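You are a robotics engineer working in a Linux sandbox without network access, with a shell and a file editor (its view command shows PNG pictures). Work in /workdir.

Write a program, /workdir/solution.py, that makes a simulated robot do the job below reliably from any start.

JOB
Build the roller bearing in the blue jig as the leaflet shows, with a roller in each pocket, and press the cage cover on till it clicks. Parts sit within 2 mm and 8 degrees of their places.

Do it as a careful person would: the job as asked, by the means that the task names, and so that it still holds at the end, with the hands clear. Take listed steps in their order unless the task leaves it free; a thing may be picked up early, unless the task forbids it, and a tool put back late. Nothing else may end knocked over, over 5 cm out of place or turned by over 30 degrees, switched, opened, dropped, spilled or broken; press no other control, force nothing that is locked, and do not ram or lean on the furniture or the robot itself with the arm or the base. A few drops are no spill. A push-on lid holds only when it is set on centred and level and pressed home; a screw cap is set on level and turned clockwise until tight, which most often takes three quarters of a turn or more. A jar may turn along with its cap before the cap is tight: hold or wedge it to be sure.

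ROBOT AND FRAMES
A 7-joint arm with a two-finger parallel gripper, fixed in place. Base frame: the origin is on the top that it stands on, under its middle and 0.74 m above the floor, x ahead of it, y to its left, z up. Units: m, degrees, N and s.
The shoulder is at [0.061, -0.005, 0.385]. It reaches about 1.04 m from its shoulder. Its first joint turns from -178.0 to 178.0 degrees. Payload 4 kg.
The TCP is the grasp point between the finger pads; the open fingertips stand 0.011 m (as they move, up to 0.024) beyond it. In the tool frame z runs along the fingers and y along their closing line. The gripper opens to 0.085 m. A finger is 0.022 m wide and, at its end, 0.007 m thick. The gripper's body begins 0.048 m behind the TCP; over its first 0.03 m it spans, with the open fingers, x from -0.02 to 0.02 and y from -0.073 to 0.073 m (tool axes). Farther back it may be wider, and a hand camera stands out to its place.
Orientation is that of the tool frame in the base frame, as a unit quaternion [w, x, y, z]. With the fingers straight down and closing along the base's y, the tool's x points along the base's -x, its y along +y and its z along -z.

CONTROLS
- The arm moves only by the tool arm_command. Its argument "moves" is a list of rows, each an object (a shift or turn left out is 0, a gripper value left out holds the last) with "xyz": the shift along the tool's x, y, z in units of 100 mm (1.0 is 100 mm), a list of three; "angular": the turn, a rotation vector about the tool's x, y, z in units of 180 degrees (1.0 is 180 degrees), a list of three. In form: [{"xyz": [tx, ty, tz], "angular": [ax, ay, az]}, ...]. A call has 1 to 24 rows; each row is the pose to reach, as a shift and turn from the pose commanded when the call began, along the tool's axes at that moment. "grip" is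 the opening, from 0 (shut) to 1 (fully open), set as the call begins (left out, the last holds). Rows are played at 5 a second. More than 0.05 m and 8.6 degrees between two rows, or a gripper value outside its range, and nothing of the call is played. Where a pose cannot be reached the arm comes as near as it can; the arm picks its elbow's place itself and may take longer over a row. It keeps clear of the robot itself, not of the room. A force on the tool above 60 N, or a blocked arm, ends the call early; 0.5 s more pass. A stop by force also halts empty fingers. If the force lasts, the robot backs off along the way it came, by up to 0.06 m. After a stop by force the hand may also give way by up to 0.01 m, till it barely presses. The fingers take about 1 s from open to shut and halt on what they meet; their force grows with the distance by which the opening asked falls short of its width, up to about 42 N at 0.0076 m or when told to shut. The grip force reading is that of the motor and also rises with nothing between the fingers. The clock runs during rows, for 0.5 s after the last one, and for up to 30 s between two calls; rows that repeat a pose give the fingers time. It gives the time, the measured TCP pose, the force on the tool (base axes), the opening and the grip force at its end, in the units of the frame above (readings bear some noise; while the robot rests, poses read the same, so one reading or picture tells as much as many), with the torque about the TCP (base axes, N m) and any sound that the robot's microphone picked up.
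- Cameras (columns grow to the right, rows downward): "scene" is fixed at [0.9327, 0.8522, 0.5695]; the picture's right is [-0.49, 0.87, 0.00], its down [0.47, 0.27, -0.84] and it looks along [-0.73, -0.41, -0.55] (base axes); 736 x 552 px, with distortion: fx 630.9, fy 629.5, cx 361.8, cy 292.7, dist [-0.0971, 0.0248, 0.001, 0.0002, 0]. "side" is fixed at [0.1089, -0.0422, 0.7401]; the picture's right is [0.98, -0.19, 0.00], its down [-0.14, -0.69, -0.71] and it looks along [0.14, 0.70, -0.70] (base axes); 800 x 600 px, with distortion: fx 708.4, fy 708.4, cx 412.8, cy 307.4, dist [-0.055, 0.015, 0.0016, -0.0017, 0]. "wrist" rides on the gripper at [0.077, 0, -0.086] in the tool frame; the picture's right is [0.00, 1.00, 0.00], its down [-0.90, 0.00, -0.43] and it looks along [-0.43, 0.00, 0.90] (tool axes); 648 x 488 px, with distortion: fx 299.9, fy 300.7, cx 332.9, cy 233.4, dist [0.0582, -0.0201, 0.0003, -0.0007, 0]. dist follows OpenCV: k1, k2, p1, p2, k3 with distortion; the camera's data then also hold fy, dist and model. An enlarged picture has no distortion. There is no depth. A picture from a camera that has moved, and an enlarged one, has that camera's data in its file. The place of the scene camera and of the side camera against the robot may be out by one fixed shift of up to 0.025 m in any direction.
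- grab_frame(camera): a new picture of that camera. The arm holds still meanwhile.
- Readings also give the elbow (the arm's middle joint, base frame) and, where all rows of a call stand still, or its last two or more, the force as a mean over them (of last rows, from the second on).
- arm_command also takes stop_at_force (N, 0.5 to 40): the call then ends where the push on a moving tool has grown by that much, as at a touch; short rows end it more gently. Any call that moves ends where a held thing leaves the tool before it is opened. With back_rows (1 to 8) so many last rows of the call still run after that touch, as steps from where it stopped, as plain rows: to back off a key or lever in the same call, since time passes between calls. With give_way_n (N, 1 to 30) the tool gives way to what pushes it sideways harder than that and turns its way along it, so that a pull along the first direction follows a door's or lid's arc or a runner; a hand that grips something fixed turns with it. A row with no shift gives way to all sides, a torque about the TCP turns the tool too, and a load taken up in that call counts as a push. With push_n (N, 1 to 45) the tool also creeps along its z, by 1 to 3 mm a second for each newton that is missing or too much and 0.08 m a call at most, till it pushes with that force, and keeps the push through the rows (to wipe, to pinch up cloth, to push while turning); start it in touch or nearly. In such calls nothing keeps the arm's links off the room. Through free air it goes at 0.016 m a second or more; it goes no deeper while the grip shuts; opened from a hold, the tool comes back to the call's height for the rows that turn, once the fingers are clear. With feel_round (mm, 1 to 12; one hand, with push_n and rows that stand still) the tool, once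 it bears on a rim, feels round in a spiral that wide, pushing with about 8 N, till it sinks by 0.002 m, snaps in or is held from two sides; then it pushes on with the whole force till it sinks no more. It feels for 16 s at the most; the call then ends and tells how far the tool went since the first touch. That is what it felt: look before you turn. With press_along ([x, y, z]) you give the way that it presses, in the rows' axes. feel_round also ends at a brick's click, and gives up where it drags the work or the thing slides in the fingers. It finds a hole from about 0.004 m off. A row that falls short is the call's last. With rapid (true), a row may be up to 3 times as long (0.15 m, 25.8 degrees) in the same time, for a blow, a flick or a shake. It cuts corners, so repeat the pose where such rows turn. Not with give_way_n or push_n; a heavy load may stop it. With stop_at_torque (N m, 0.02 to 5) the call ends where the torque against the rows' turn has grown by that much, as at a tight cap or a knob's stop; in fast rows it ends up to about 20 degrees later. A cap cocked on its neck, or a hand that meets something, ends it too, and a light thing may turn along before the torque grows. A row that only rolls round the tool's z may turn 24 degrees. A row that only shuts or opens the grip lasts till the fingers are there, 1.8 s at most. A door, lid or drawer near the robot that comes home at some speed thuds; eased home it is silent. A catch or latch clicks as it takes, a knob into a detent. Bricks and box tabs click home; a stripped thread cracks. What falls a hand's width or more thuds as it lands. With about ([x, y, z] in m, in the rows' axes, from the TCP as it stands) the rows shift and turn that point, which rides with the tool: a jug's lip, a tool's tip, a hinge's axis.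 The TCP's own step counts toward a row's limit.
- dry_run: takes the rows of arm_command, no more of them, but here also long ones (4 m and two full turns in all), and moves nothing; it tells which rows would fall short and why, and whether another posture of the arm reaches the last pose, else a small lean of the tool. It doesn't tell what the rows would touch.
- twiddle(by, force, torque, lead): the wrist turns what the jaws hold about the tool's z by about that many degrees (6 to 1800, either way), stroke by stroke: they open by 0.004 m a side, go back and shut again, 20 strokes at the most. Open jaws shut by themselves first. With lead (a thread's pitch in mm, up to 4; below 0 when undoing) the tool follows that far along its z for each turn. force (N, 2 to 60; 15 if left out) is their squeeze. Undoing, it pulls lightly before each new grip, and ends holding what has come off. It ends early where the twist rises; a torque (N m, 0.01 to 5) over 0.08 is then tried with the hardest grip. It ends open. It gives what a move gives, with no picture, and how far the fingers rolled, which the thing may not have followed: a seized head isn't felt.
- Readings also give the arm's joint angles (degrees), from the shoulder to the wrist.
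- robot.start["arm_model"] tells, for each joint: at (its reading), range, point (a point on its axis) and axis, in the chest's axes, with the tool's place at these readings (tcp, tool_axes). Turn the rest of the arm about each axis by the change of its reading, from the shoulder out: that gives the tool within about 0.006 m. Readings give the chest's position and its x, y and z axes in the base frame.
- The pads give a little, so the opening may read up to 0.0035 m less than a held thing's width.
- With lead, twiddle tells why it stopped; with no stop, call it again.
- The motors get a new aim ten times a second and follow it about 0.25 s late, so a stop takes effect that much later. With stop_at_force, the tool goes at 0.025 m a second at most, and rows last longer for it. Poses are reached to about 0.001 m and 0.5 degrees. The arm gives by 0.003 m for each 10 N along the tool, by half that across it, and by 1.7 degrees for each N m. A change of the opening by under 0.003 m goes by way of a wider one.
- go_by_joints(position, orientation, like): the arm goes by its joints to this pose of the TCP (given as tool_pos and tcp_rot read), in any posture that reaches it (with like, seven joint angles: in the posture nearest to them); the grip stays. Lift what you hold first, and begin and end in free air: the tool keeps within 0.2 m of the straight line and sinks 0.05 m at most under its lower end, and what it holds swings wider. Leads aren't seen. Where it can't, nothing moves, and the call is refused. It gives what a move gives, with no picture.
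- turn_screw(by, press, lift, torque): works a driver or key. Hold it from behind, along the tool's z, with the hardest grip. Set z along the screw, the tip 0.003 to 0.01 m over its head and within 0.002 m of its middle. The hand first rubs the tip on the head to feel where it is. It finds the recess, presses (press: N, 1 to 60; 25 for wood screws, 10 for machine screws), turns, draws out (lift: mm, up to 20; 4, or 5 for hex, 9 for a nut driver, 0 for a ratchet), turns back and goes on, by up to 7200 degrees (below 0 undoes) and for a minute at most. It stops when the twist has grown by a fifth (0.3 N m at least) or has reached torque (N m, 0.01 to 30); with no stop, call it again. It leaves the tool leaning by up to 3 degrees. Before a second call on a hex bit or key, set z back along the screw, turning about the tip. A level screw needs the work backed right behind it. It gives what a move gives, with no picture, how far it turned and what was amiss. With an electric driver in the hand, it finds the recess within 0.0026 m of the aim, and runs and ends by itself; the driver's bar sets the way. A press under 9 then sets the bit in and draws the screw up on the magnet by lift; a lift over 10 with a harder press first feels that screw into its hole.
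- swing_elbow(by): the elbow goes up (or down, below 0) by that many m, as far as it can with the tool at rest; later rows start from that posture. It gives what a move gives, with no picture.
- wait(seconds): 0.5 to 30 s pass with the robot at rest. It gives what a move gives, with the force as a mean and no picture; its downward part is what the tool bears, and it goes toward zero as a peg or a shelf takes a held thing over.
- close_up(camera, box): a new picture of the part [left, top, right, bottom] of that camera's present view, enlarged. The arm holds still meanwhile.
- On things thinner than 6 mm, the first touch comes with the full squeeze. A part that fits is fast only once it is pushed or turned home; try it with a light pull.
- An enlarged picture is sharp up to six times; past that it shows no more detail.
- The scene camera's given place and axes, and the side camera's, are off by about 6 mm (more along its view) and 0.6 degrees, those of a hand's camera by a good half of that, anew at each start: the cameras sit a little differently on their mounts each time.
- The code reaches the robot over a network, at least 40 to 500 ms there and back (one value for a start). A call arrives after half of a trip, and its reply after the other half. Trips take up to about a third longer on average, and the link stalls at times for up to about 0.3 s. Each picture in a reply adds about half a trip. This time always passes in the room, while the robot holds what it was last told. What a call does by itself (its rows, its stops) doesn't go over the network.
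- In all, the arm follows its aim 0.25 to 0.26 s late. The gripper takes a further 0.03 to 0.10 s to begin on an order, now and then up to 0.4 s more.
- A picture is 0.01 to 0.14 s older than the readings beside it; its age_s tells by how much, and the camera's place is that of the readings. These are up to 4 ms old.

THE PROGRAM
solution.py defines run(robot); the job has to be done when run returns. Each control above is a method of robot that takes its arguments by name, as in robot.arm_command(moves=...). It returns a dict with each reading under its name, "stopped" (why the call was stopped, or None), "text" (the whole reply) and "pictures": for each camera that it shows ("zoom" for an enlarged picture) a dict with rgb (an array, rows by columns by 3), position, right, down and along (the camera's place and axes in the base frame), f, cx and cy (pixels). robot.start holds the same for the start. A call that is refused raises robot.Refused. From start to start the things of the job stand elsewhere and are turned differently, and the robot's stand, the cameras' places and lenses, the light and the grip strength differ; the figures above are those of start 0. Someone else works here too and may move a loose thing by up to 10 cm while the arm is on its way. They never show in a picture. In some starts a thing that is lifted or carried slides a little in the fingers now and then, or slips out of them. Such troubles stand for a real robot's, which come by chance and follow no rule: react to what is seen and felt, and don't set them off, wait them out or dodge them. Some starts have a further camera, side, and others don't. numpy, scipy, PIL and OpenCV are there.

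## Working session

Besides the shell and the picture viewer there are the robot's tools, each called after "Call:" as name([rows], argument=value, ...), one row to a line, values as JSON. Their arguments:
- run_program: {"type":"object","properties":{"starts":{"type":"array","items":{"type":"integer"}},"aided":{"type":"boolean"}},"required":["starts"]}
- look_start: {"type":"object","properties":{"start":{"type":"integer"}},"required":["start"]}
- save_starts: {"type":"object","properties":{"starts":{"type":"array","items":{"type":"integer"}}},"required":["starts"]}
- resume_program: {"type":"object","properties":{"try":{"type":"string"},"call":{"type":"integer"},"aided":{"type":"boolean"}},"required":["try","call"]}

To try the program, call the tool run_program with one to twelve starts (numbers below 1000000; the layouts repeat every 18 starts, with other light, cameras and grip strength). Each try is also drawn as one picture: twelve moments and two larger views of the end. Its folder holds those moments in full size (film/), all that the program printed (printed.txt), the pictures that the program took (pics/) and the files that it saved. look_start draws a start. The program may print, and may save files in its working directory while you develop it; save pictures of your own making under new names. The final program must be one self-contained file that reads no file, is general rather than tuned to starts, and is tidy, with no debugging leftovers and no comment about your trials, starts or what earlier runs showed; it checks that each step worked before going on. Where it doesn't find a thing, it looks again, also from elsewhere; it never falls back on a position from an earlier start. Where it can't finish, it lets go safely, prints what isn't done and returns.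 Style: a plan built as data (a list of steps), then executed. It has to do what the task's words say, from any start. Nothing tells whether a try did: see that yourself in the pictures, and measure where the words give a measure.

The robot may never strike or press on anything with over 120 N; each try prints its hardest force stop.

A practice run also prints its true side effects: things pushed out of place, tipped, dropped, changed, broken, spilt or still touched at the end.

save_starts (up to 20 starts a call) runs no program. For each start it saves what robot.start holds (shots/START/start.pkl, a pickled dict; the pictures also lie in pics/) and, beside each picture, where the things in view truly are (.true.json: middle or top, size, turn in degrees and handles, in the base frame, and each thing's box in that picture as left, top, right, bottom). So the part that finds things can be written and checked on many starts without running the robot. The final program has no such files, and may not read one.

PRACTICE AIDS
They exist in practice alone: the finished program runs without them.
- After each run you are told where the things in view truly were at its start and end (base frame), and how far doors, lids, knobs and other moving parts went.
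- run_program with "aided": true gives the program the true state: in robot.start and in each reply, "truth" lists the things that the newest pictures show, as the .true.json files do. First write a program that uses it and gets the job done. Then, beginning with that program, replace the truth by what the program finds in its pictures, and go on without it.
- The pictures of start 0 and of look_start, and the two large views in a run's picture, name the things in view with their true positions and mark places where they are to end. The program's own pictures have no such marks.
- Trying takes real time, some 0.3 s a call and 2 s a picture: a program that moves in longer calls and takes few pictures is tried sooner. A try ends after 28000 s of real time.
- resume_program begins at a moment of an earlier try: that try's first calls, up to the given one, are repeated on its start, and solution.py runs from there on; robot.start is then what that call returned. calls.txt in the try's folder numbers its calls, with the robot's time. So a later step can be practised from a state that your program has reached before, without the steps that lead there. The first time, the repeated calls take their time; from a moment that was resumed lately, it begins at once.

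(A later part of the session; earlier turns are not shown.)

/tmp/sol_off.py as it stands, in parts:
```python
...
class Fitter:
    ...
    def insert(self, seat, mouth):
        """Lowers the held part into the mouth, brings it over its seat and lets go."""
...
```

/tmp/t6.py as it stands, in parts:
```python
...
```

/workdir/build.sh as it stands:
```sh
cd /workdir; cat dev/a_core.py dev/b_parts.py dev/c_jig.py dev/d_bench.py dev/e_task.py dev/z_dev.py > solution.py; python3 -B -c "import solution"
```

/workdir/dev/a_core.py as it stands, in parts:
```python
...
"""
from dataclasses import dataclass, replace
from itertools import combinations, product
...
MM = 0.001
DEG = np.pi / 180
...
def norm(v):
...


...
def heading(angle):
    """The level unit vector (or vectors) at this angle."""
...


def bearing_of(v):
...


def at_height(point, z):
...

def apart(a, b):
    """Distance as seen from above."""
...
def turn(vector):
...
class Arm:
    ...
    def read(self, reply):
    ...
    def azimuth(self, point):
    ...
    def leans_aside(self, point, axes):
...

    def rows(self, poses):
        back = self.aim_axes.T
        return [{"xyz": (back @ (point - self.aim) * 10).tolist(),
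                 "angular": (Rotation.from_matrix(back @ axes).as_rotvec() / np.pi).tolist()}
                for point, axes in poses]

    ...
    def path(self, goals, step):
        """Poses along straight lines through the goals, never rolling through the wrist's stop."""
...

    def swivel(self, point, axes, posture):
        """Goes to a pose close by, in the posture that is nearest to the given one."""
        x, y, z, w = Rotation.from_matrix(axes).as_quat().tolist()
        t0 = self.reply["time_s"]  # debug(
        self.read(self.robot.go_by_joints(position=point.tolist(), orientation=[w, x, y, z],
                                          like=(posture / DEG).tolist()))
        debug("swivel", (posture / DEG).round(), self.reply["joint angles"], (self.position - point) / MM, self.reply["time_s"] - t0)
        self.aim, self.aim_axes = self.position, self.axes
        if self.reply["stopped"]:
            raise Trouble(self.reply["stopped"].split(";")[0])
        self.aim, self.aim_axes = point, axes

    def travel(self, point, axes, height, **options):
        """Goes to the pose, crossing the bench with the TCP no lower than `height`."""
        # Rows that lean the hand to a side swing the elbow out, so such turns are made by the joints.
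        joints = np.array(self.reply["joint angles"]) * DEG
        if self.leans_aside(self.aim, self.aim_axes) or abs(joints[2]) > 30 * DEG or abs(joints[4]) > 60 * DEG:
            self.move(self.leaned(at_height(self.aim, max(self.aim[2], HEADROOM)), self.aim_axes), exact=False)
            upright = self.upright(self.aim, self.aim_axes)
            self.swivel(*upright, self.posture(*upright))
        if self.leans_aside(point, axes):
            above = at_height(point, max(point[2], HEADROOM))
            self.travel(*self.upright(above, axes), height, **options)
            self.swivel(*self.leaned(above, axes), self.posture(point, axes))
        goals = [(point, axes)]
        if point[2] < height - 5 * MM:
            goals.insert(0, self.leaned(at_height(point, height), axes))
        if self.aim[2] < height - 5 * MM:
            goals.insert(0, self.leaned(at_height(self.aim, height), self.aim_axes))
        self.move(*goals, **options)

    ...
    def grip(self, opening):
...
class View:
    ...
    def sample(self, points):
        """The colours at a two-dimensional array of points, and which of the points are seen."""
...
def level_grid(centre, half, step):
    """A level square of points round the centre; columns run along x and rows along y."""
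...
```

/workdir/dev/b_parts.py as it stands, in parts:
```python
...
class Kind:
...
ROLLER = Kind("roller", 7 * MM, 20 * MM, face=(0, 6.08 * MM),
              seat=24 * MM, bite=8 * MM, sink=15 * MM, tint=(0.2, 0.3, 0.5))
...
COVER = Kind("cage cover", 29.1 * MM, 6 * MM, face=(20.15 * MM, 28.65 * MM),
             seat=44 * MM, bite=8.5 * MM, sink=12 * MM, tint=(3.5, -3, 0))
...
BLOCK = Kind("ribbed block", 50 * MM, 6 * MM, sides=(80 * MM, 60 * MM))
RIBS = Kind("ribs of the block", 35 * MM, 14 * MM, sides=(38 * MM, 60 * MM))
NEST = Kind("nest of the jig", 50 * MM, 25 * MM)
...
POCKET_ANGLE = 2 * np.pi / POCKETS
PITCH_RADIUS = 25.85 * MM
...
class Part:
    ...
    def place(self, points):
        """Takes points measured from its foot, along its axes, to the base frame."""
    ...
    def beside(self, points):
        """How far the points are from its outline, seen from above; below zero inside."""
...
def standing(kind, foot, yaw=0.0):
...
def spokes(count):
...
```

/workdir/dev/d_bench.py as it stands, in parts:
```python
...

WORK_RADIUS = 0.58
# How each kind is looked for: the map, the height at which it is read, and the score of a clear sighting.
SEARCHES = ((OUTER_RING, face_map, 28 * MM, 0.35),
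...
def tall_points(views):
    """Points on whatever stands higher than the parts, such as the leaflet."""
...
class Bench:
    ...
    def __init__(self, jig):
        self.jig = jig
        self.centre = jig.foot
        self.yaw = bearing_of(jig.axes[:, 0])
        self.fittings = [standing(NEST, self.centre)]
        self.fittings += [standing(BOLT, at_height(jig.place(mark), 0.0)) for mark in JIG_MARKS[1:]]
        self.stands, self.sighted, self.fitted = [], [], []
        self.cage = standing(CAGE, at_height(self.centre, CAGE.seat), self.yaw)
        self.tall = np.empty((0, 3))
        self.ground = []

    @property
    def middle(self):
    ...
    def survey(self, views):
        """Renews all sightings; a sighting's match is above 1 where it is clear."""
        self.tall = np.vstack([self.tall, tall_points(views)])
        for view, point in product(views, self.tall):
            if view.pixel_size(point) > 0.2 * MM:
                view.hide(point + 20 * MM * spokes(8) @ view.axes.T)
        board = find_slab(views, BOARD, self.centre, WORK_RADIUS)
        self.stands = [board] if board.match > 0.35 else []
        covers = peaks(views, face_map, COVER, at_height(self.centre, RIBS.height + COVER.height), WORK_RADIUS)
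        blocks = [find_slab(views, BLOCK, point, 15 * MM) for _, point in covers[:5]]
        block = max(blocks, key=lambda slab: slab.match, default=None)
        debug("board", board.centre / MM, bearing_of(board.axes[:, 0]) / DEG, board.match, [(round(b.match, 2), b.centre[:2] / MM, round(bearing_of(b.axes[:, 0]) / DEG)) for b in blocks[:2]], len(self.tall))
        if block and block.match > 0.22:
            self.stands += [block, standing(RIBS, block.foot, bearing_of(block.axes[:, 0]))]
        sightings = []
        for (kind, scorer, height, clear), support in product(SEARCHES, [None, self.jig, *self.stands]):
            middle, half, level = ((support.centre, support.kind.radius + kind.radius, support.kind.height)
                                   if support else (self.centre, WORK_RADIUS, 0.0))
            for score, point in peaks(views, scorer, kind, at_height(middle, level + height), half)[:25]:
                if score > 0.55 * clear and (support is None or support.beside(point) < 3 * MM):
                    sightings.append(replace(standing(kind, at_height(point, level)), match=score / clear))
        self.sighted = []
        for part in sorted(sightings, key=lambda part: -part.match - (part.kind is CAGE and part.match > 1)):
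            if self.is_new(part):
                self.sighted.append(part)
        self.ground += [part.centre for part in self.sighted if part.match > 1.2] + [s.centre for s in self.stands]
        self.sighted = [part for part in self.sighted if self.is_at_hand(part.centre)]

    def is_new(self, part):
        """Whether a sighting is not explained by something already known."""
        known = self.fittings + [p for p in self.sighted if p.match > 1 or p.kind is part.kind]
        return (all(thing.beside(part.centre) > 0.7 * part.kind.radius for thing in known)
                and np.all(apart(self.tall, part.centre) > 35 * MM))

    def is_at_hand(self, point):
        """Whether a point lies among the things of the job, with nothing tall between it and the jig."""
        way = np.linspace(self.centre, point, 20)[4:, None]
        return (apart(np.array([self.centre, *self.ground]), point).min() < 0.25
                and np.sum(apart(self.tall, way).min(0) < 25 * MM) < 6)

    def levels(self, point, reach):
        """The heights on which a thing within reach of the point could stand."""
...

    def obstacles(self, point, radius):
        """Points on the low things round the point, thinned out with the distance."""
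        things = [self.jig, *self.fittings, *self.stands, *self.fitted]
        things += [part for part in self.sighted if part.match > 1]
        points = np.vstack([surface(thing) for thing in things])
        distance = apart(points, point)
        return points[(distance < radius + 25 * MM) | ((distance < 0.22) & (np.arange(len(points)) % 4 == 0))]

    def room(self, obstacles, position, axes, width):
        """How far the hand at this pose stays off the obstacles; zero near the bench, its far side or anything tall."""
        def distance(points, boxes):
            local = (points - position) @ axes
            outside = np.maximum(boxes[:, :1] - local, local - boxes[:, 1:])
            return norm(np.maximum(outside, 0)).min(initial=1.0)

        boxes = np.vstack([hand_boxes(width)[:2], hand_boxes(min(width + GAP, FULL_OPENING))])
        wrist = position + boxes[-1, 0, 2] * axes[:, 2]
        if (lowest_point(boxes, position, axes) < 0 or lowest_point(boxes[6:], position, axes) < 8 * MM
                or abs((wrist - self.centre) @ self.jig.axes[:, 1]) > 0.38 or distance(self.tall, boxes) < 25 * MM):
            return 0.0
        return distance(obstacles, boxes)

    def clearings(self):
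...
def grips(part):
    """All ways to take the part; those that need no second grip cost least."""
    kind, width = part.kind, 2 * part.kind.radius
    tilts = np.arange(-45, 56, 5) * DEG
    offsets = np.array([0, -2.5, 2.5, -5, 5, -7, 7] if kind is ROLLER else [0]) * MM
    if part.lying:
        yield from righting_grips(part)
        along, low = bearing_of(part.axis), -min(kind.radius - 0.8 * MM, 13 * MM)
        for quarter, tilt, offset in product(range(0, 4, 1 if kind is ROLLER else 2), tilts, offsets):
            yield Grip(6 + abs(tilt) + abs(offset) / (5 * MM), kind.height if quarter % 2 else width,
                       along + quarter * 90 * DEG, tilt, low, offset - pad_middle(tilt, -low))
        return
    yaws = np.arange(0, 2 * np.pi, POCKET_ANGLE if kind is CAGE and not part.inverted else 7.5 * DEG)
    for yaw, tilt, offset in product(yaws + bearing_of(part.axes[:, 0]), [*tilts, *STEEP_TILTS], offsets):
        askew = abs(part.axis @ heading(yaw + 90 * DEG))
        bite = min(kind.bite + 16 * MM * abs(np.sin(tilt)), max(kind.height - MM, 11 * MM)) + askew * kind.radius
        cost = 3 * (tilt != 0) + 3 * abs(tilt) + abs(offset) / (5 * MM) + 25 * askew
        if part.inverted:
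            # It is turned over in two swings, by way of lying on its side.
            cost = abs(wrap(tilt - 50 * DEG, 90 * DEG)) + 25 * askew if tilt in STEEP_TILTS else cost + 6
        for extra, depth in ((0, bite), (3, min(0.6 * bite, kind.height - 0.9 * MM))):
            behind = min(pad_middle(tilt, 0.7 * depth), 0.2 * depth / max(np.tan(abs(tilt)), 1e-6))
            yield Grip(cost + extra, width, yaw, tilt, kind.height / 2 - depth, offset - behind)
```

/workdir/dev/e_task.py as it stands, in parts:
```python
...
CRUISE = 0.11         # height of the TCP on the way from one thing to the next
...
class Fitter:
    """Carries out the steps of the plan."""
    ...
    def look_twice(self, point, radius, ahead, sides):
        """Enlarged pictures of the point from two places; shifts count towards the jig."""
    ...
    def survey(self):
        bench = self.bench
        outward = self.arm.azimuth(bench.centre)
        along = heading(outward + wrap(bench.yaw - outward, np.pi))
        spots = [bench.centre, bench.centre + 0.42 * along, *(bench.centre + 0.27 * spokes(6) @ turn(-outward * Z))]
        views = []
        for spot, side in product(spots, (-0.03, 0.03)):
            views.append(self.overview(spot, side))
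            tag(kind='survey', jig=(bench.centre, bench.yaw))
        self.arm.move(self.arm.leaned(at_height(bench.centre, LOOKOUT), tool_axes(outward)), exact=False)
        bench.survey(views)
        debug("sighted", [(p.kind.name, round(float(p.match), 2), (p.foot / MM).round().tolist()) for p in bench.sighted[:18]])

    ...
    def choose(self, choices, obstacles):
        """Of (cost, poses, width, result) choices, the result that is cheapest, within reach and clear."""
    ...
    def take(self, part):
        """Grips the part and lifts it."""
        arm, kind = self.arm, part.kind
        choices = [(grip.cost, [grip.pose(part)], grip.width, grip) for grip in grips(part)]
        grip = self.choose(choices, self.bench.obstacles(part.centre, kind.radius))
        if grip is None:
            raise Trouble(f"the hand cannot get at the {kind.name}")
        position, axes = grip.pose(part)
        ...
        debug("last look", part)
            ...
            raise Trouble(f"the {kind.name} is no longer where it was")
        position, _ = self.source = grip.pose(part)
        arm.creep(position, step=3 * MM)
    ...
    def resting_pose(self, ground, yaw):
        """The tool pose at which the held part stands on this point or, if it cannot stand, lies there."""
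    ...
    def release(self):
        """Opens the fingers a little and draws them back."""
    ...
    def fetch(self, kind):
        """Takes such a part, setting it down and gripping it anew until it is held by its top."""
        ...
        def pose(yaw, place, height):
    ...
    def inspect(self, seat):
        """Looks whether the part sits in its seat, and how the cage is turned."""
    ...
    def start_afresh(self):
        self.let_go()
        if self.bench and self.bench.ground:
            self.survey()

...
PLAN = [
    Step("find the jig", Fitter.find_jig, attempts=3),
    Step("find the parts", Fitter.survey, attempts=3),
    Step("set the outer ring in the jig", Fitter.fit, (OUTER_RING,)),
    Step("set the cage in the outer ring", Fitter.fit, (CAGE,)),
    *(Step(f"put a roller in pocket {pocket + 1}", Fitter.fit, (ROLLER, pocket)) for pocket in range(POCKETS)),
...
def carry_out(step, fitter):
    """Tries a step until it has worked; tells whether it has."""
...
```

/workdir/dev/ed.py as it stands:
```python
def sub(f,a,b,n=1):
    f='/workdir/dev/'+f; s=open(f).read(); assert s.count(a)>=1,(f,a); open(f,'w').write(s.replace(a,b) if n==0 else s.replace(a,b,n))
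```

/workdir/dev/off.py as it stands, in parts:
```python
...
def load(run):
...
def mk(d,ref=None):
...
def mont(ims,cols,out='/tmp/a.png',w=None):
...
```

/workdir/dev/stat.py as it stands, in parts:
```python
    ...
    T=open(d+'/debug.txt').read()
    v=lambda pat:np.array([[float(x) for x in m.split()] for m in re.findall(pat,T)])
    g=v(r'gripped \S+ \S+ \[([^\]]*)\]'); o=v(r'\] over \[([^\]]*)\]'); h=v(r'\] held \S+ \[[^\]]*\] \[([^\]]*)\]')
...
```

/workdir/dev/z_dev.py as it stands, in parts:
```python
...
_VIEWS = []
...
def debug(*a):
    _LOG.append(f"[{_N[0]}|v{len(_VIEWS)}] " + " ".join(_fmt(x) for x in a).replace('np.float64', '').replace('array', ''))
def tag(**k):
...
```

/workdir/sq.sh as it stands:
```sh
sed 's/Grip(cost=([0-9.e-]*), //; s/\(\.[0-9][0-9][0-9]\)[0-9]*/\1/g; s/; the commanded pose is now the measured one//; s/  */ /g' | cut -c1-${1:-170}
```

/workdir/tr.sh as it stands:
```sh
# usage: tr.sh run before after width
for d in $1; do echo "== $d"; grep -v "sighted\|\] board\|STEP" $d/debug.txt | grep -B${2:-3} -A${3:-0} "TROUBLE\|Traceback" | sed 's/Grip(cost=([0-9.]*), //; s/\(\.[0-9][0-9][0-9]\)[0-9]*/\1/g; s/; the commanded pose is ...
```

Call:
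run_program(starts=[24,18,22,13], aided=true)

```text
start 24: the program ran to its end; ended at 582 s after 421 calls; force stops 0; side effects: none; picture: runs/011_start24/film.png
truly, at the start (base frame, m): outer ring middle [0.253, -0.351, 0.014], turned 177.0 degrees; brass cage middle [0.155, -0.147, 0.012], turned -4.0 degrees; steel roller middle [0.223, -0.107, 0.01], turned -157.0 degrees; steel roller middle [0.31, -0.282, 0.01], turned 102.0 degrees; steel roller middle [0.528, -0.276, 0.01], turned -9.0 degrees; steel roller middle [0.594, -0.304, 0.01], turned 171.0 degrees; steel roller middle [0.33, -0.054, 0.01], turned 58.0 degrees; steel roller middle [0.293, -0.114, 0.007], turned -23.0 degrees; steel roller middle [0.507, -0.008, 0.007], turned 156.0 degrees; steel roller middle [0.435, -0.122, 0.01], turned 72.0 degrees; inner ring middle [0.186, -0.216, 0.017], turned 79.0 degrees; bronze cage cover middle [0.756, -0.181, 0.017], turned -36.0 degrees
truly, at the end (base frame, m): outer ring middle [0.35, -0.183, 0.034], turned -153.0 degrees; brass cage middle [0.155, -0.147, 0.012], turned -4.0 degrees; steel roller middle [0.223, -0.107, 0.01], turned -157.0 degrees; steel roller middle [0.31, -0.282, 0.01], turned 102.0 degrees; steel roller middle [0.528, -0.276, 0.01], turned -9.0 degrees; steel roller middle [0.594, -0.304, 0.01], turned 171.0 degrees; steel roller middle [0.33, -0.054, 0.01], turned 58.0 degrees; steel roller middle [0.293, -0.114, 0.007], turned -23.0 degrees; steel roller middle [0.507, -0.008, 0.007], turned 156.0 degrees; steel roller middle [0.435, -0.122, 0.01], turned 72.0 degrees; inner ring middle [0.186, -0.216, 0.017], turned 79.0 degrees; bronze cage cover middle [0.756, -0.181, 0.017],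 turned -36.0 degrees; drilled beech board middle [0.545, -0.083, 0.008], turned -2.0 degrees; leaflet middle [0.416, 0.122, 0.133], turned -7.0 degrees
set the cage in the outer ring: no cage was found
set the cage in the outer ring: no cage was found
set the cage in the outer ring: no cage was found
set the cage in the outer ring: no cage was found
set the cage in the outer ring: no cage was found
set the cage in the outer ring: no cage was found
Not done: set the cage in the outer ring; put a roller in pocket 1; put a roller in pocket 2; put a roller in pocket 3; put a roller in pocket 4; put a roller in pocket 5; put a roller in pocket 6; put a roller in pocket 7; put a roller in pocket 8; set the inner ring between the rollers; lay the cover on the cage; press the cover on till it clicks

start 18: the program ran to its end; ended at 81 s after 68 calls; force stops 0; side effects: none; picture: runs/011_start18/film.png
truly, at the start (base frame, m): outer ring middle [0.136, 0.333, 0.014], turned -136.0 degrees; brass cage middle [0.047, 0.544, 0.012], turned 118.0 degrees; steel roller middle [0.092, 0.458, 0.01], turned -121.0 degrees; steel roller middle [0.176, 0.392, 0.01], turned 24.0 degrees; steel roller middle [0.226, 0.642, 0.01], turned -65.0 degrees; steel roller middle [0.198, 0.692, 0.01], turned -75.0 degrees; steel roller middle [0.447, 0.564, 0.01], turned 104.0 degrees; steel roller middle [0.416, 0.65, 0.01], turned 90.0 degrees; steel roller middle [0.195, 0.626, 0.007], turned -85.0 degrees; steel roller middle [0.402, 0.798, 0.01], turned 90.0 degrees; inner ring middle [0.007, 0.384, 0.017], turned 150.0 degrees; bronze cage cover middle [0.45, 0.733, 0.017], turned 81.0 degrees; drilled beech board middle [0.383, 0.555, 0.008], turned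 71.0 degrees
truly, at the end (base frame, m): outer ring middle [0.136, 0.333, 0.014], turned -136.0 degrees; brass cage middle [0.047, 0.544, 0.012], turned 118.0 degrees; steel roller middle [0.092, 0.458, 0.01], turned -121.0 degrees; steel roller middle [0.176, 0.392, 0.01], turned 24.0 degrees; steel roller middle [0.226, 0.642, 0.01], turned -65.0 degrees; steel roller middle [0.198, 0.692, 0.01], turned -75.0 degrees; steel roller middle [0.447, 0.564, 0.01], turned 104.0 degrees; steel roller middle [0.416, 0.65, 0.01], turned 90.0 degrees; steel roller middle [0.195, 0.626, 0.007], turned -85.0 degrees; steel roller middle [0.402, 0.798, 0.01], turned 90.0 degrees; inner ring middle [0.007, 0.384, 0.017], turned 150.0 degrees; bronze cage cover middle [0.45, 0.733, 0.017], turned 81.0 degrees; bronze guide bush middle [-0.11, 0.233, 0.013], turned 45.0 degrees; bronze guide bush middle [-0.153, 0.189, 0.013], turned 45.0 degrees; round die insert middle [-0.065, 0.178, 0.007], turned 45.0 degrees; round die insert middle [-0.104, 0.139, 0.007], turned 45.0 degrees
find the parts: it found no way there; nothing moved
find the parts: it found no way there; nothing moved
find the parts: it found no way there; nothing moved
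Not done: find the parts; set the outer ring in the jig; set the cage in the outer ring; put a roller in pocket 1; put a roller in pocket 2; put a roller in pocket 3; put a roller in pocket 4; put a roller in pocket 5; put a roller in pocket 6; put a roller in pocket 7; put a roller in pocket 8; set the inner ring between the rollers; lay the cover on the cage; press the cover on till it clicks

start 22: the program ran to its end; ended at 961 s after 764 calls; force stops 0; side effects: none; picture: runs/011_start22/film.png
truly, at the start (base frame, m): outer ring middle [0.578, -0.376, 0.014], turned 159.0 degrees; brass cage middle [0.372, -0.371, 0.012], turned -62.0 degrees; steel roller middle [0.454, -0.352, 0.01], turned 116.0 degrees; steel roller middle [0.395, -0.207, 0.018], turned -108.0 degrees; steel roller middle [0.531, -0.134, 0.01], turned -77.0 degrees; steel roller middle [0.602, -0.145, 0.01], turned 173.0 degrees; steel roller middle [0.745, -0.159, 0.01], turned -102.0 degrees; steel roller middle [0.662, -0.335, 0.01], turned 158.0 degrees; steel roller middle [0.879, -0.222, 0.01], turned 165.0 degrees; steel roller middle [0.826, -0.165, 0.01], turned 2.0 degrees; inner ring middle [0.428, -0.119, 0.017], turned -68.0 degrees; bronze cage cover middle [0.839, -0.34, 0.017], turned -30.0 degrees; round die insert middle [0.03, -0.278, 0.007], turned 0.0 degrees; bronze guide bush middle [0.037, -0.208, 0.013], turned 0.0 degrees; round die insert middle [-0.025, -0.278, 0.007], turned 0.0 degrees; bronze guide bush middle [-0.025, -0.208, 0.013], turned 0.0 degrees
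truly, at the end (base frame, m): outer ring middle [0.45, -0.233, 0.034], turned 167.0 degrees; brass cage middle [0.45, -0.233, 0.032], turned -46.0 degrees; steel roller middle [0.468, -0.252, 0.034], turned 123.0 degrees; steel roller middle [0.476, -0.233, 0.034], turned -79.0 degrees; steel roller middle [0.431, -0.251, 0.034], turned -9.0 degrees; steel roller middle [0.424, -0.233, 0.034], turned -167.0 degrees; steel roller middle [0.469, -0.215, 0.034], turned -33.0 degrees; steel roller middle [0.449, -0.259, 0.034], turned 104.0 degrees; steel roller middle [0.431, -0.214, 0.034], turned 141.0 degrees; steel roller middle [0.45, -0.207, 0.034], turned -80.0 degrees; inner ring middle [0.45, -0.233, 0.037], turned -84.0 degrees; bronze cage cover middle [0.45, -0.233, 0.047], turned -79.0 degrees; drilled beech board middle [0.66, -0.238, 0.008], turned 0.0 degrees; leaflet middle [0.444, 0.073, 0.133], turned 11.0 degrees
lay the cover on the cage: the hand cannot bring the cage cover to its seat
The bearing is built.

start 13: the program ran to its end; ended at 821 s after 642 calls; force stops 0; side effects: none; picture: runs/011_start13/film.png
truly, at the start (base frame, m): outer ring middle [0.338, -0.373, 0.014], turned -67.0 degrees; brass cage middle [0.453, -0.11, 0.012], turned -120.0 degrees; steel roller middle [0.556, -0.163, 0.01], turned -165.0 degrees; steel roller middle [0.539, -0.322, 0.01], turned 130.0 degrees; steel roller middle [0.68, -0.299, 0.01], turned 77.0 degrees; steel roller middle [0.618, -0.161, 0.01], turned 151.0 degrees; steel roller middle [0.282, -0.151, 0.01], turned 46.0 degrees; steel roller middle [0.8, -0.32, 0.01], turned -48.0 degrees; steel roller middle [0.297, -0.188, 0.01], turned 78.0 degrees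; steel roller middle [0.357, -0.12, 0.01], turned 36.0 degrees; inner ring middle [0.191, -0.244, 0.017], turned 109.0 degrees; bronze cage cover middle [0.794, -0.144, 0.017], turned 13.0 degrees; round die insert middle [-0.02, -0.278, 0.007], turned 0.0 degrees; bronze guide bush middle [-0.013, -0.208, 0.013], turned 0.0 degrees
truly, at the end (base frame, m): outer ring middle [0.4, -0.233, 0.034], turned -45.0 degrees; brass cage middle [0.4, -0.233, 0.032], turned -135.0 degrees; steel roller middle [0.374, -0.233, 0.034], turned -148.0 degrees; steel roller middle [0.382, -0.252, 0.034], turned -151.0 degrees; steel roller middle [0.419, -0.252, 0.034], turned 121.0 degrees; steel roller middle [0.4, -0.26, 0.034], turned 81.0 degrees; steel roller middle [0.401, -0.207, 0.034], turned -12.0 degrees; steel roller middle [0.382, -0.214, 0.034], turned -68.0 degrees; steel roller middle [0.419, -0.215, 0.034], turned 165.0 degrees; steel roller middle [0.426, -0.233, 0.034], turned 57.0 degrees; inner ring middle [0.4, -0.233, 0.037], turned 138.0 degrees; bronze cage cover middle [0.4, -0.233, 0.047], turned 38.0 degrees; drilled beech board middle [0.61, -0.238, 0.008], turned 0.0 degrees; leaflet middle [0.399, 0.112, 0.133], turned 6.0 degrees
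The bearing is built.
```

```bash
cd /workdir && for s in 24 18 22 13; do echo == $s; grep "swivel" runs/011_start$s/debug.txt | head -7 | sh sq.sh 160; grep -c swivel runs/011_start$s/debug.txt; done; python3 dev/calls.py 011_start18 56 62 j | cut -c1-220; grep -m1 sighted runs/011_start24/debug.txt | cut -c1-900;  sh tr.sh runs/011_start22 6 8 170; python3 dev/stat.py 011 2>&1 | head -1; python3 /tmp/t6.py 011
```

```text
== 24
[58|v18] swivel [ 22. 9. 0. 114. -0. 57. -5.] [17.9, 8.4, -3.8, 114.7, 0.4, 57.0, -5.0] [0.42 0.38 0.23] 2.20
[73|v22] swivel [-74. 9. 0. 114. -0. 57. -5.] [-72.1, 9.1, 3.7, 113.5, -0.7, 57.7, -3.4] [0.57 0.77 0.15] 2.70
[154|v41] swivel [ 22. 9. 0. 114. -0. 57. -5.] [20.4, 8.2, -1.4, 114.9, 0.6, 56.9, -5.1] [-0.05 -0.12 -0.08] 2.50
[169|v45] swivel [-74. 9. 0. 114. -0. 57. -5.] [-72.1, 9.0, 3.6, 113.9, -0.5, 57.1, -3.6] [-0.12 0.3 -0.08] 2.70
[213|v58] swivel [-9. 26. 0. 90. -0. 65. 4.] [-9.5, 25.5, 0.1, 90.1, 0.0, 64.3, 4.3] [ 0.47 0.41 -0.18] 2.30
[232|v63] swivel [-74. 9. 0. 114. -0. 57. -5.] [-72.2, 9.1, 3.8, 113.9, -0.9, 57.1, -2.7] [-0. 0.58 0.21] 2.20
[274|v75] swivel [ 22. 9. 0. 114. -0. 57. -5.] [17.5, 8.3, -4.5, 114.8, 0.9, 57.0, -5.7] [ 0.21 -0.46 -0.54] 2.50
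12
== 18
[30|v9] swivel [ 75. 53. 0. 66. -0. 61. -90.] [75.1, 52.2, 0.4, 67.0, -0.2, 60.8, -89.7] [0.11 0.11 0.02] 2.30
1
== 22
[60|v18] swivel [ 10. 14. 0. 107. -0. 59. -4.] [8.3, 13.2, -1.6, 108.2, 0.7, 58.5, -4.6] [0.29 0.17 0.3 ] 2.80
[75|v22] swivel [-62. 14. 0. 107. -0. 59. -4.] [-61.4, 13.4, 1.7, 107.7, -0.3, 58.8, -2.9] [ 0.09 0.43 -0.57] 2.40
[627|v114] swivel [-41. 86. 0. 38. -68. 52. 107.] [-44.7, 73.3, -9.1, 44.6, -54.2, 51.1, 98.0] [ 0.13 -0.21 0.7 ] 4.40
[647|v116] swivel [-27. 74. 0. 22. -0. 68. 49.] [-27.1, 72.6, 2.0, 23.7, -2.6, 66.8, 50.7] [-0.09 -0.08 -0.68] 4.10
[697|v130] swivel [-62. 14. 0. 108. -0. 58. -4.] [-59.8, 13.4, 3.3, 108.2, -0.9, 58.2, -2.6] [0.07 1.24 0.25] 2.50
5
== 13
[58|v18] swivel [ 11. 12. 0. 110. -0. 59. -5.] [7.5, 10.9, -3.5, 110.6, 0.5, 58.5, -5.0] [-0.37 -0.46 -0.3 ] 2.60
[73|v22] swivel [-68. 12. 0. 110. -0. 58. -5.] [-66.4, 11.8, 3.9, 110.6, -1.1, 57.5, -3.0] [ 0.12 0.34 -0.45] 2.50
[423|v79] swivel [-30. 33. 0. 109. -0. 38. 75.] [-31.2, 32.7, 0.0, 109.7, -0.1, 37.7, 76.4] [ 0.22 -0.19 -0.04] 2.70
[467|v86] swivel [-31. 31. 0. 113. -0. 36. -59.] [-32.6, 30.9, -1.6, 113.5, 1.7, 35.7, -60.3] [0.02 0.44 0.47] 2.90
4
56 wait 71.1 [-73.9 370.  319.2] [0.6, -0.3, 1.2] 0.0851 0.1  [71.9, 15.6, -46.9, 112.5, 18.1, 47.3, -22.5] [0.1034, 0.097, 0.7927]
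58 arm_ 1r [0. 0. 0.] 73.0 [-73.9 370.  319.2] [0.1, 0.7, 0.0] 0.0851 0.0  [71.9, 15.6, -46.9, 112.5, 18.1, 47.3, -22.5] [0.1034, 0.097, 0.7927]
59 wait 74.2 [-73.9 370.  319.2] [-0.6, -0.7, 0.3] 0.0851 0.1  [71.9, 15.6, -46.9, 112.5, 18.1, 47.3, -22.5] [0.1034, 0.097, 0.7927]
60 arm_ 1r [0. 0. 0.] 75.3 [-73.9 370.  319.2] [-0.3, -0.2, 0.3] 0.0851 0.0  [71.9, 15.6, -46.9, 112.5, 18.1, 47.3, -22.5] [0.1034, 0.097, 0.7927]
61 wait 76.5 [-73.9 370.  319.2] [-0.7, -0.2, -0.3] 0.0851 0.1  [71.9, 15.6, -46.9, 112.5, 18.1, 47.3, -22.5] [0.1034, 0.097, 0.7927]
62 arm_ 1r [0. 0. 0.] 77.5 [-73.9 370.  319.2] [-0.1, 0.5, -0.5] 0.0851 0.1  [71.9, 15.6, -46.9, 112.5, 18.1, 47.3, -22.5] [0.1034, 0.097, 0.7927]
[84|v25] sighted [('cage cover', 2.42, [757.0, -180.0, 6.0]), ('inner ring', 2.06, [186.0, -216.0, 0.0]), ('outer ring', 1.96, [254.0, -352.0, 0.0]), ('roller', 1.64, [330.0, -54.0, 0.0]), ('roller', 1.62, [224.0, -108.0, 0.0]), ('roller', 1.61, [311.0, -282.0, 0.0]), ('roller', 1.59, [437.0, -121.0, 0.0]), ('roller', 1.59, [528.0, -276.0, 0.0]), ('roller', 1.49, [594.0, -304.0, 0.0]), ('roller', 1.43, [506.0, -10.0, 0.0]), ('roller', 1.24, [294.0, -111.0, 0.0]), ('roller', 0.87, [180.0, -136.0, 0.0]), ('roller', 0.78, [162.0, -172.0, 0.0]), ('inner ring', 0.77, [612.0, 30.0, 0.0]), ('roller', 0.75, [716.0, -180.0, 0.0]), ('roller', 0.71, [766.0, -216.0, 6.0]), ('roller', 0.71, [736.0, -153.0, 6.0]), ('inner ring', 0.71, [545.0, 17.0, 0.0])]
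== runs/011_start22
[624|v114] chosen 10.11 width=0.058, yaw=(0.392), tilt=(0.942), low=-0.002, ahead=(0.001))
[627|v114] swivel [-41. 86. 0. 38. -68. 52. 107.] [-44.7, 73.3, -9.1, 44.6, -54.2, 51.1, 98.0] [ 0.13 -0.21 0.7 ] 4.40
[630|v115] last look <cage cover [ 839.76 -340.05 16.6 ] tilt 0.0 m 0.82 err [ 0.8 -0.1 -0.4]>
[635|v115] gripped 58.70 36.20 [-0.06 -0.38 0.63] [-10.38 -0.27 17.7 ] [-0.2, 0.4, 0.1]
[636|v116] in grip <cage cover [ 840.11 -340.24 16.81] tilt 0.0 m 0.69 err [ 0.1 0.8 -0.2]>
[639|v116] chosen inf None
[639|v116] TROUBLE the hand cannot bring the cage cover to its seat
[643|v116] chosen 0.38 (([ 0.58, -0.38, 0. ]), (-0.613))
[647|v116] swivel [-27. 74. 0. 22. -0. 68. 49.] [-27.1, 72.6, 2.0, 23.7, -2.6, 66.8, 50.7] [-0.09 -0.08 -0.68] 4.10
[650|v117] held 58.70 [-10.06 0.04 17.77] [ 0.03 0.01 -0.15] <cage cover [ 585.81 -375.75 40.15] tilt 0.1 m 0.95 err [ 0.8 -0.7 -0.8]>
[652|v117] reply: ['stopped in row 11: the force on the tool'] [0.577, -0.369, 0.021] [-0.8, 0.9, 0.0]
[652|v117] parked <cage cover [ 584.15 -374.25 2.36] tilt 0.0 m 0.95 err [ -0.9 0.7 -38.6]> [ 585. -375. 0.]
[697|v130] swivel [-62. 14. 0. 108. -0. 58. -4.] [-59.8, 13.4, 3.3, 108.2, -0.9, 58.2, -2.6] [0.07 1.24 0.25] 2.50
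[715|v135] inspect <cage cover [ 450.25 -233.89 45.02] tilt 4.7 m 0.34 err [-133.8 140.1 42. ]> [ 0.43 -0.85 -1.98] 0.41
[721|v137] level [0] <cage cover [ 583.72 -373.74 2.27] tilt 0.0 m 1.00 err [-0.3 0.3 -0.7]>
numpy/_core/_methods.py:222: RuntimeWarning: Degrees of freedom <= 0 for slice
```

```bash
cd /workdir && sed -i 's/=="survey"\]\[:8\]/XX/; s/==.survey.\]\[:8\]/=="survey"][:16]/' dev/t_surv.py.txt && cp dev/t_surv.py.txt /tmp/ts.py && sed -i 's/^mont(ims,4)/mont(ims,len(ims) if len(ims)<4 else 4)/' /tmp/ts.py && python3 /tmp/ts.py runs/011_start24 runs/010_start24 | cut -c1-400
```

```text
board [544.95 -83.75   8.  ] 178.29407795586275 0.7476489 [(np.float32(0.64), array([ 755.81, -180.29]), 144), (np.float32(0.1), array([554.37,  78.58]), 51)] 355
011_start24 15 [0.75, 0.64] {'outer ring': [], 'cage': [], 'roller': [], 'inner ring': [], 'cage cover': []}
     false 19 [('cage cover', 2.42, [0.41, 0.0, 0.01]), ('inner ring', 2.06, [-0.16, -0.03, 0.0]), ('outer ring', 1.96, [-0.1, -0.17, 0.0]), ('roller', 1.64, [-0.02, 0.13, 0.0]), ('roller', 1.62, [-0.13, 0.07, 0.0]), ('roller', 1.61, [-0.04, -0.1, 0.0]), ('roller', 1.59, [0.09, 0.06, 0.0]), ('roller', 1.59, [0.18, -0.09, 0.0]), ('roller', 1.49, [0.24, -0.12, 0.0]), ('roller', 1.43, [0.16, 0.17, 0.
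board [545.4  -84.01   8.  ] 178.41330394371403 0.74459743 [(np.float32(0.64), array([ 756.23, -180.57]), 144), (np.float32(0.05), array([377.28, 104.47]), 100)] 357
010_start24 16 [0.74, 0.64] {'outer ring': [], 'cage': [], 'roller': [], 'inner ring': [], 'cage cover': []}
     false 18 [('cage', 1.65, [-0.19, 0.04, 0.0]), ('cage cover', 2.4, [0.41, 0.0, 0.01]), ('inner ring', 2.12, [-0.16, -0.03, 0.0]), ('outer ring', 2.07, [-0.1, -0.17, 0.0]), ('roller', 1.64, [-0.02, 0.13, 0.0]), ('roller', 1.62, [-0.12, 0.08, 0.0]), ('roller', 1.53, [-0.04, -0.1, 0.0]), ('roller', 1.52, [0.09, 0.06, 0.0]), ('roller', 1.51, [0.18, -0.09, 0.0]), ('roller', 1.5, [0.24, -0.12, 0.0])
```

View /tmp/a.png

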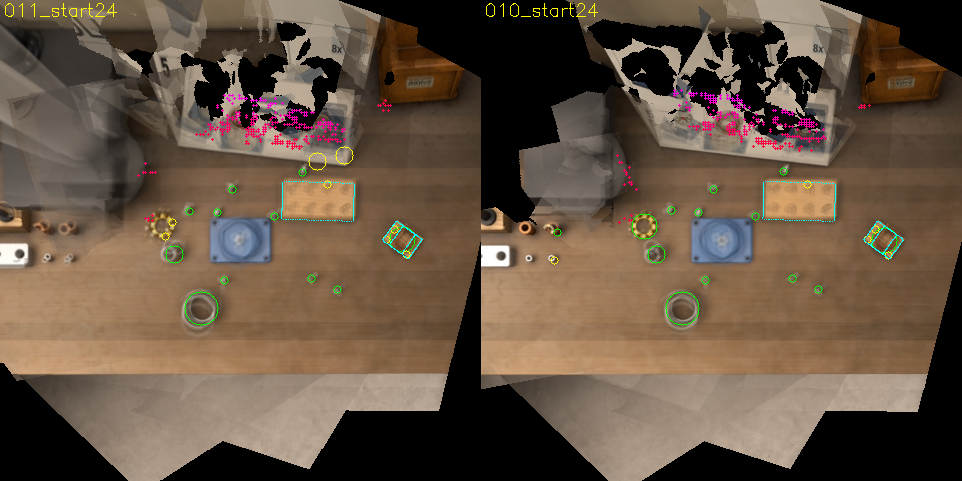

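```bash
cd /workdir && cat > /tmp/t9.py <<'E'
import sys; sys.path.insert(0,'dev')
from off import *
ims=[]
for run,ns,c,yaw in (('010_start22',[174,175,153],[.839,-.34,.014],-30),):
    L=load(run)
    for n in ns:
        v=mk(L[n-1]); g=(level_grid(np.zeros(3),.05,.0002))@turn(-yaw*DEG*Z)+c
        im=np.ascontiguousarray(v.sample(g)[0].astype(np.uint8))
        for k in range(0,501,50): cv2.line(im,(k,0),(k,60),(255,255,0),1); cv2.line(im,(k,440),(k,500),(255,255,0),1)
        ims.append(im)
mont(ims,3)
E
python3 /tmp/t9.py; sed -i 's/^for d in sorted(glob.glob(\(.*\))):/import warnings; warnings.simplefilter("ignore")\nfor d in sorted(glob.glob(\1)):/; s/for m in re.findall(pat,T)\])/for m in re.findall(pat,T)]).reshape(-1,3)/' dev/stat.py; python3 dev/stat.py 011 | sed 's/np.float64//g'
```

```text
011_start13 grip [0.5 0.3 0.4] over [0.2 0.4 0.7] round 0 press8 0 slides [] SHORT 0 DRY 0 reach 0 ['0.60']
011_start18 grip [nan nan nan] over [nan nan nan] round 0 press8 0 slides [] SHORT 0 DRY 0 reach 0 []
011_start22 grip [0.4 0.5 0.4] over [0.5 0.3 0.4] round 0 press8 0 slides [] SHORT 0 DRY 0 reach 0 ['0.50']
011_start24 grip [0. 0. 0.] over [0. 0. 0.] round 0 press8 0 slides [] SHORT 0 DRY 0 reach 0 []
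```

View /tmp/a.png

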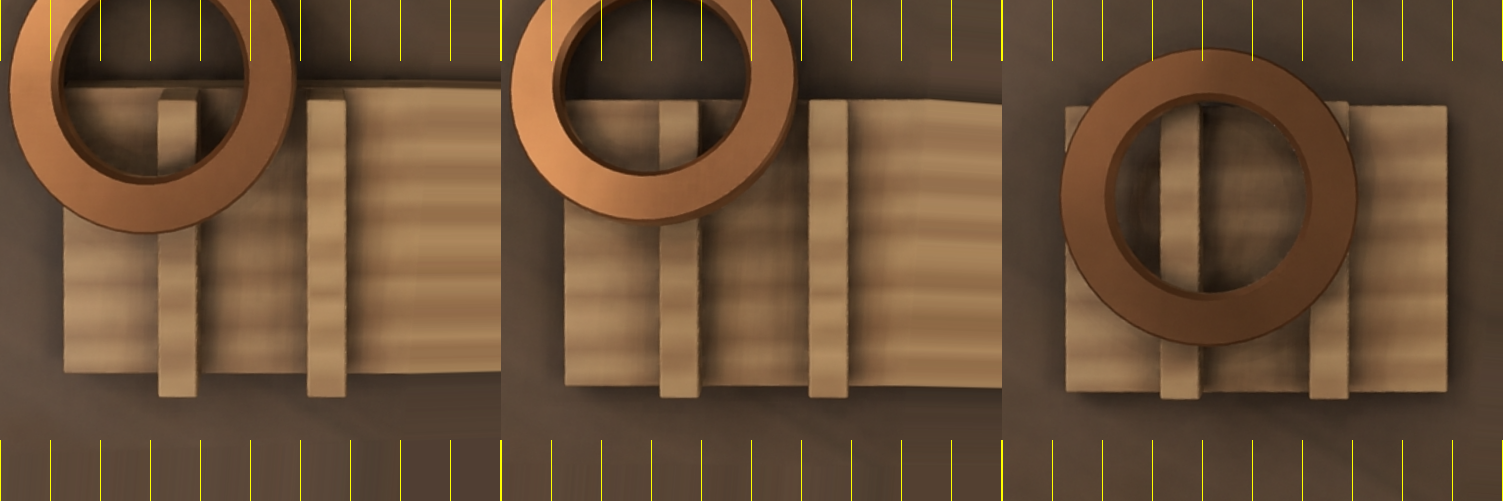

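```bash
cd /workdir && python3 - <<'E'
import sys; sys.path.insert(0,'/workdir/dev'); sys.dont_write_bytecode=True
from ed import sub
sub('b_parts.py','RIBS = Kind("ribs of the block", 35 * MM, 14 * MM, sides=(38 * MM, 60 * MM))','RIB = Kind("rib of the block", 31 * MM, 14 * MM, sides=(8 * MM, 60 * MM))')
sub('d_bench.py','RIBS.height + COVER.height','RIB.height + COVER.height')
sub('d_bench.py','''            self.stands += [block, standing(RIBS, block.foot, bearing_of(block.axes[:, 0]))]
''','''            ribs = [standing(RIB, block.place(side * 15 * MM * X), bearing_of(block.axes[:, 0])) for side in (-1, 1)]
            self.stands += [block, *ribs]
''')
sub('d_bench.py','support.beside(point) < 3 * MM','support.beside(point) < 0.5 * kind.radius')
sub('d_bench.py','''        for view, point in product(views, self.tall):
''','''        for view, point in product(views, self.tall[norm(self.tall[:, :2]) > STAND_RADIUS]):
''')
sub('d_bench.py','''WORK_RADIUS = 0.58
''','''WORK_RADIUS = 0.58     # how far from the jig parts are looked for
STAND_RADIUS = 0.22    # how far the robot's own stand reaches
''')
sub('d_bench.py','''        self.sighted = [part for part in self.sighted if self.is_at_hand(part.centre)]
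''','''        self.sighted = [part for part in self.sighted if part.match > 1.2 or self.is_at_hand(part.centre)]
''')
sub('d_bench.py','''        return (all(thing.beside(part.centre) > 0.7 * part.kind.radius for thing in known)
                and np.all(apart(self.tall, part.centre) > 35 * MM))
''','''        return all(thing.beside(part.centre) > 0.7 * part.kind.radius for thing in known)
''')
sub('d_bench.py','''np.sum(apart(self.tall, way).min(0) < 25 * MM) < 6)''','''np.sum(apart(self.tall, way).min(0) < 30 * MM) < 4)''')
sub('d_bench.py','''    def obstacles(self''','''    def settled(self, part):
        """The part, brought exactly onto the level on which it seems to rest."""
        gaps = np.array(self.levels(part.centre, part.kind.radius)) + part.half_height - part.centre[2]
        return replace(part, centre=part.centre + min(gaps, key=abs) * Z) if min(abs(gaps)) < 1.5 * MM else part

    def obstacles(self''')
sub('d_bench.py','''        return distance(obstacles, boxes)
''','''        # The hand comes down under a force guard, so it needs less room below than at its sides.
        return distance(obstacles - 2.5 * MM * Z, boxes) if distance(obstacles, boxes) > 0.4 * MM else 0.0
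''')
sub('d_bench.py','''        cost = 3 * (tilt != 0) + 3 * abs(tilt) + abs(offset) / (5 * MM) + 25 * askew
''','''        cost = 2 * (tilt != 0) + 8 * tilt ** 2 + abs(offset) / (5 * MM) + 25 * askew
''')
sub('e_task.py','[grip.pose(part)], grip.width, grip) for grip','[grip.pose(bench.settled(part))], grip.width, grip) for grip')
sub('e_task.py','''        arm, kind = self.arm, part.kind
        choices''','''        arm, bench, kind = self.arm, self.bench, part.kind
        choices''')
sub('e_task.py','self.choose(choices, self.bench.obstacles(part.centre','self.choose(choices, bench.obstacles(part.centre')
sub('e_task.py','self.source = grip.pose(part)','self.source = grip.pose(bench.settled(part))')
sub('e_task.py','''        spots = [bench.centre, bench.centre + 0.42 * along, *(bench.centre + 0.27 * spokes(6) @ turn(-outward * Z))]
''','''        # Each survey looks from other places than the one before.
        ring = 0.27 * spokes(6) @ turn((25 * DEG * bench.surveys - outward) * Z)
        spots = [bench.centre, bench.centre + 0.42 * along, *(bench.centre + ring)]
''')
sub('d_bench.py','''        self.ground = []
''','''        self.ground = []
        self.surveys = 0
''')
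sub('d_bench.py','''        self.tall = np.vstack([self.tall, tall_points(views)])
''','''        self.surveys += 1
        self.tall = np.vstack([self.tall, tall_points(views)])
''')
sub('e_task.py','if self.bench and self.bench.ground:','if self.bench and self.bench.surveys:')
sub('a_core.py','''        joints = np.array(self.reply["joint angles"]) * DEG
        if self.leans_aside(self.aim, self.aim_axes) or abs(joints[2]) > 30 * DEG or abs(joints[4]) > 60 * DEG:
''','''        if self.leans_aside(self.aim, self.aim_axes) or self.is_crooked():
''')
sub('a_core.py','''    def rows(self, poses):''','''    def is_crooked(self):
        """Whether the elbow has drifted to a side, or the upper arm or forearm is much twisted."""
        joints = np.abs(self.reply["joint angles"]) * DEG
        return np.sin(joints[1]) * np.sin(joints[2]) > 0.35 or max(joints[2], joints[4]) > 75 * DEG

    def rows(self, poses):''')
s=open('/workdir/dev/a_core.py').read()
a=s.index('    def swivel'); b=s.index('    def travel(')
open('/workdir/dev/a_core.py','w').write(s[:a]+'''    def swivel(self, point, axes, posture):
        """Goes to a pose close by, in the posture that is nearest to the given one, if the robot finds a way."""
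        x, y, z, w = Rotation.from_matrix(axes).as_quat().tolist()
        with suppress(self.robot.Refused):
            debug("swivel?", (posture / DEG).round(), self.reply["joint angles"])
            self.read(self.robot.go_by_joints(position=point.tolist(), orientation=[w, x, y, z],
                                              like=(posture / DEG).tolist()))
            debug("swivel!", self.reply["joint angles"], self.reply["stopped"])
            self.aim, self.aim_axes = (self.position, self.axes) if self.reply["stopped"] else (point, axes)

'''+s[b:])
sub('a_core.py','from dataclasses','from contextlib import suppress\nfrom dataclasses')
E
cat > dev/exp2.txt <<'E'

def run(robot):
    f = Fitter(robot); arm = f.arm
    rng = np.random.default_rng(int(abs(robot.start['tool_pos'][0] * 1e4 + robot.start['joint angles'][0] * 10)))
    for step in PLAN[:4]:
        if not carry_out(replace(step, attempts=3), f): return
    b = f.bench; strays = 0
    skip = rng.integers(0, 6)
    for k, step in enumerate(PLAN[4:12]):
        if k < skip:
            carry_out(replace(step, attempts=2), f); continue
        try:
            seat = standing(ROLLER, b.jig.place(PITCH_RADIUS * heading(k * POCKET_ANGLE) + ROLLER.seat * Z))
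            f.fetch(ROLLER)
            off = np.array([*rng.normal(0, 1.8, 2), rng.uniform(12, 28) + 24]) * MM
            arm.travel(*f.resting_pose(seat.foot + off, arm.azimuth(seat.foot)), CRUISE)
            f.release(); debug('DROP', k, off / MM)
            if f.inspect(seat):
                b.fitted.append(seat); continue
            for ahead, sides in ((0.09, (-0.05, 0.0, 0.05)),):
                f.look_twice(at_height(b.centre, 40 * MM), 60 * MM, ahead, sides)
            tag(kind='stray', pocket=k, jig=(b.centre, b.yaw), fitted=[p.centre for p in b.fitted])
            if any(t['name'] == 'steel roller' and apart(np.array(t['centre']), b.centre) < 0.05 and abs(t['centre'][2] - 0.034) + abs(apart(np.array(t['centre']), b.centre) - .026) > 0.003 for t in _VIEWS[-1]['truth']): strays += 1
            if strays >= 2: return
        except Trouble as e:
            debug('TROUBLE', e); f.start_afresh()
E
cat dev/a_core.py dev/b_parts.py dev/c_jig.py dev/d_bench.py dev/e_task.py dev/exp2.txt dev/z_dev.py > solution.py; python3 -B -c "import solution"
```

```text
(no output)
```

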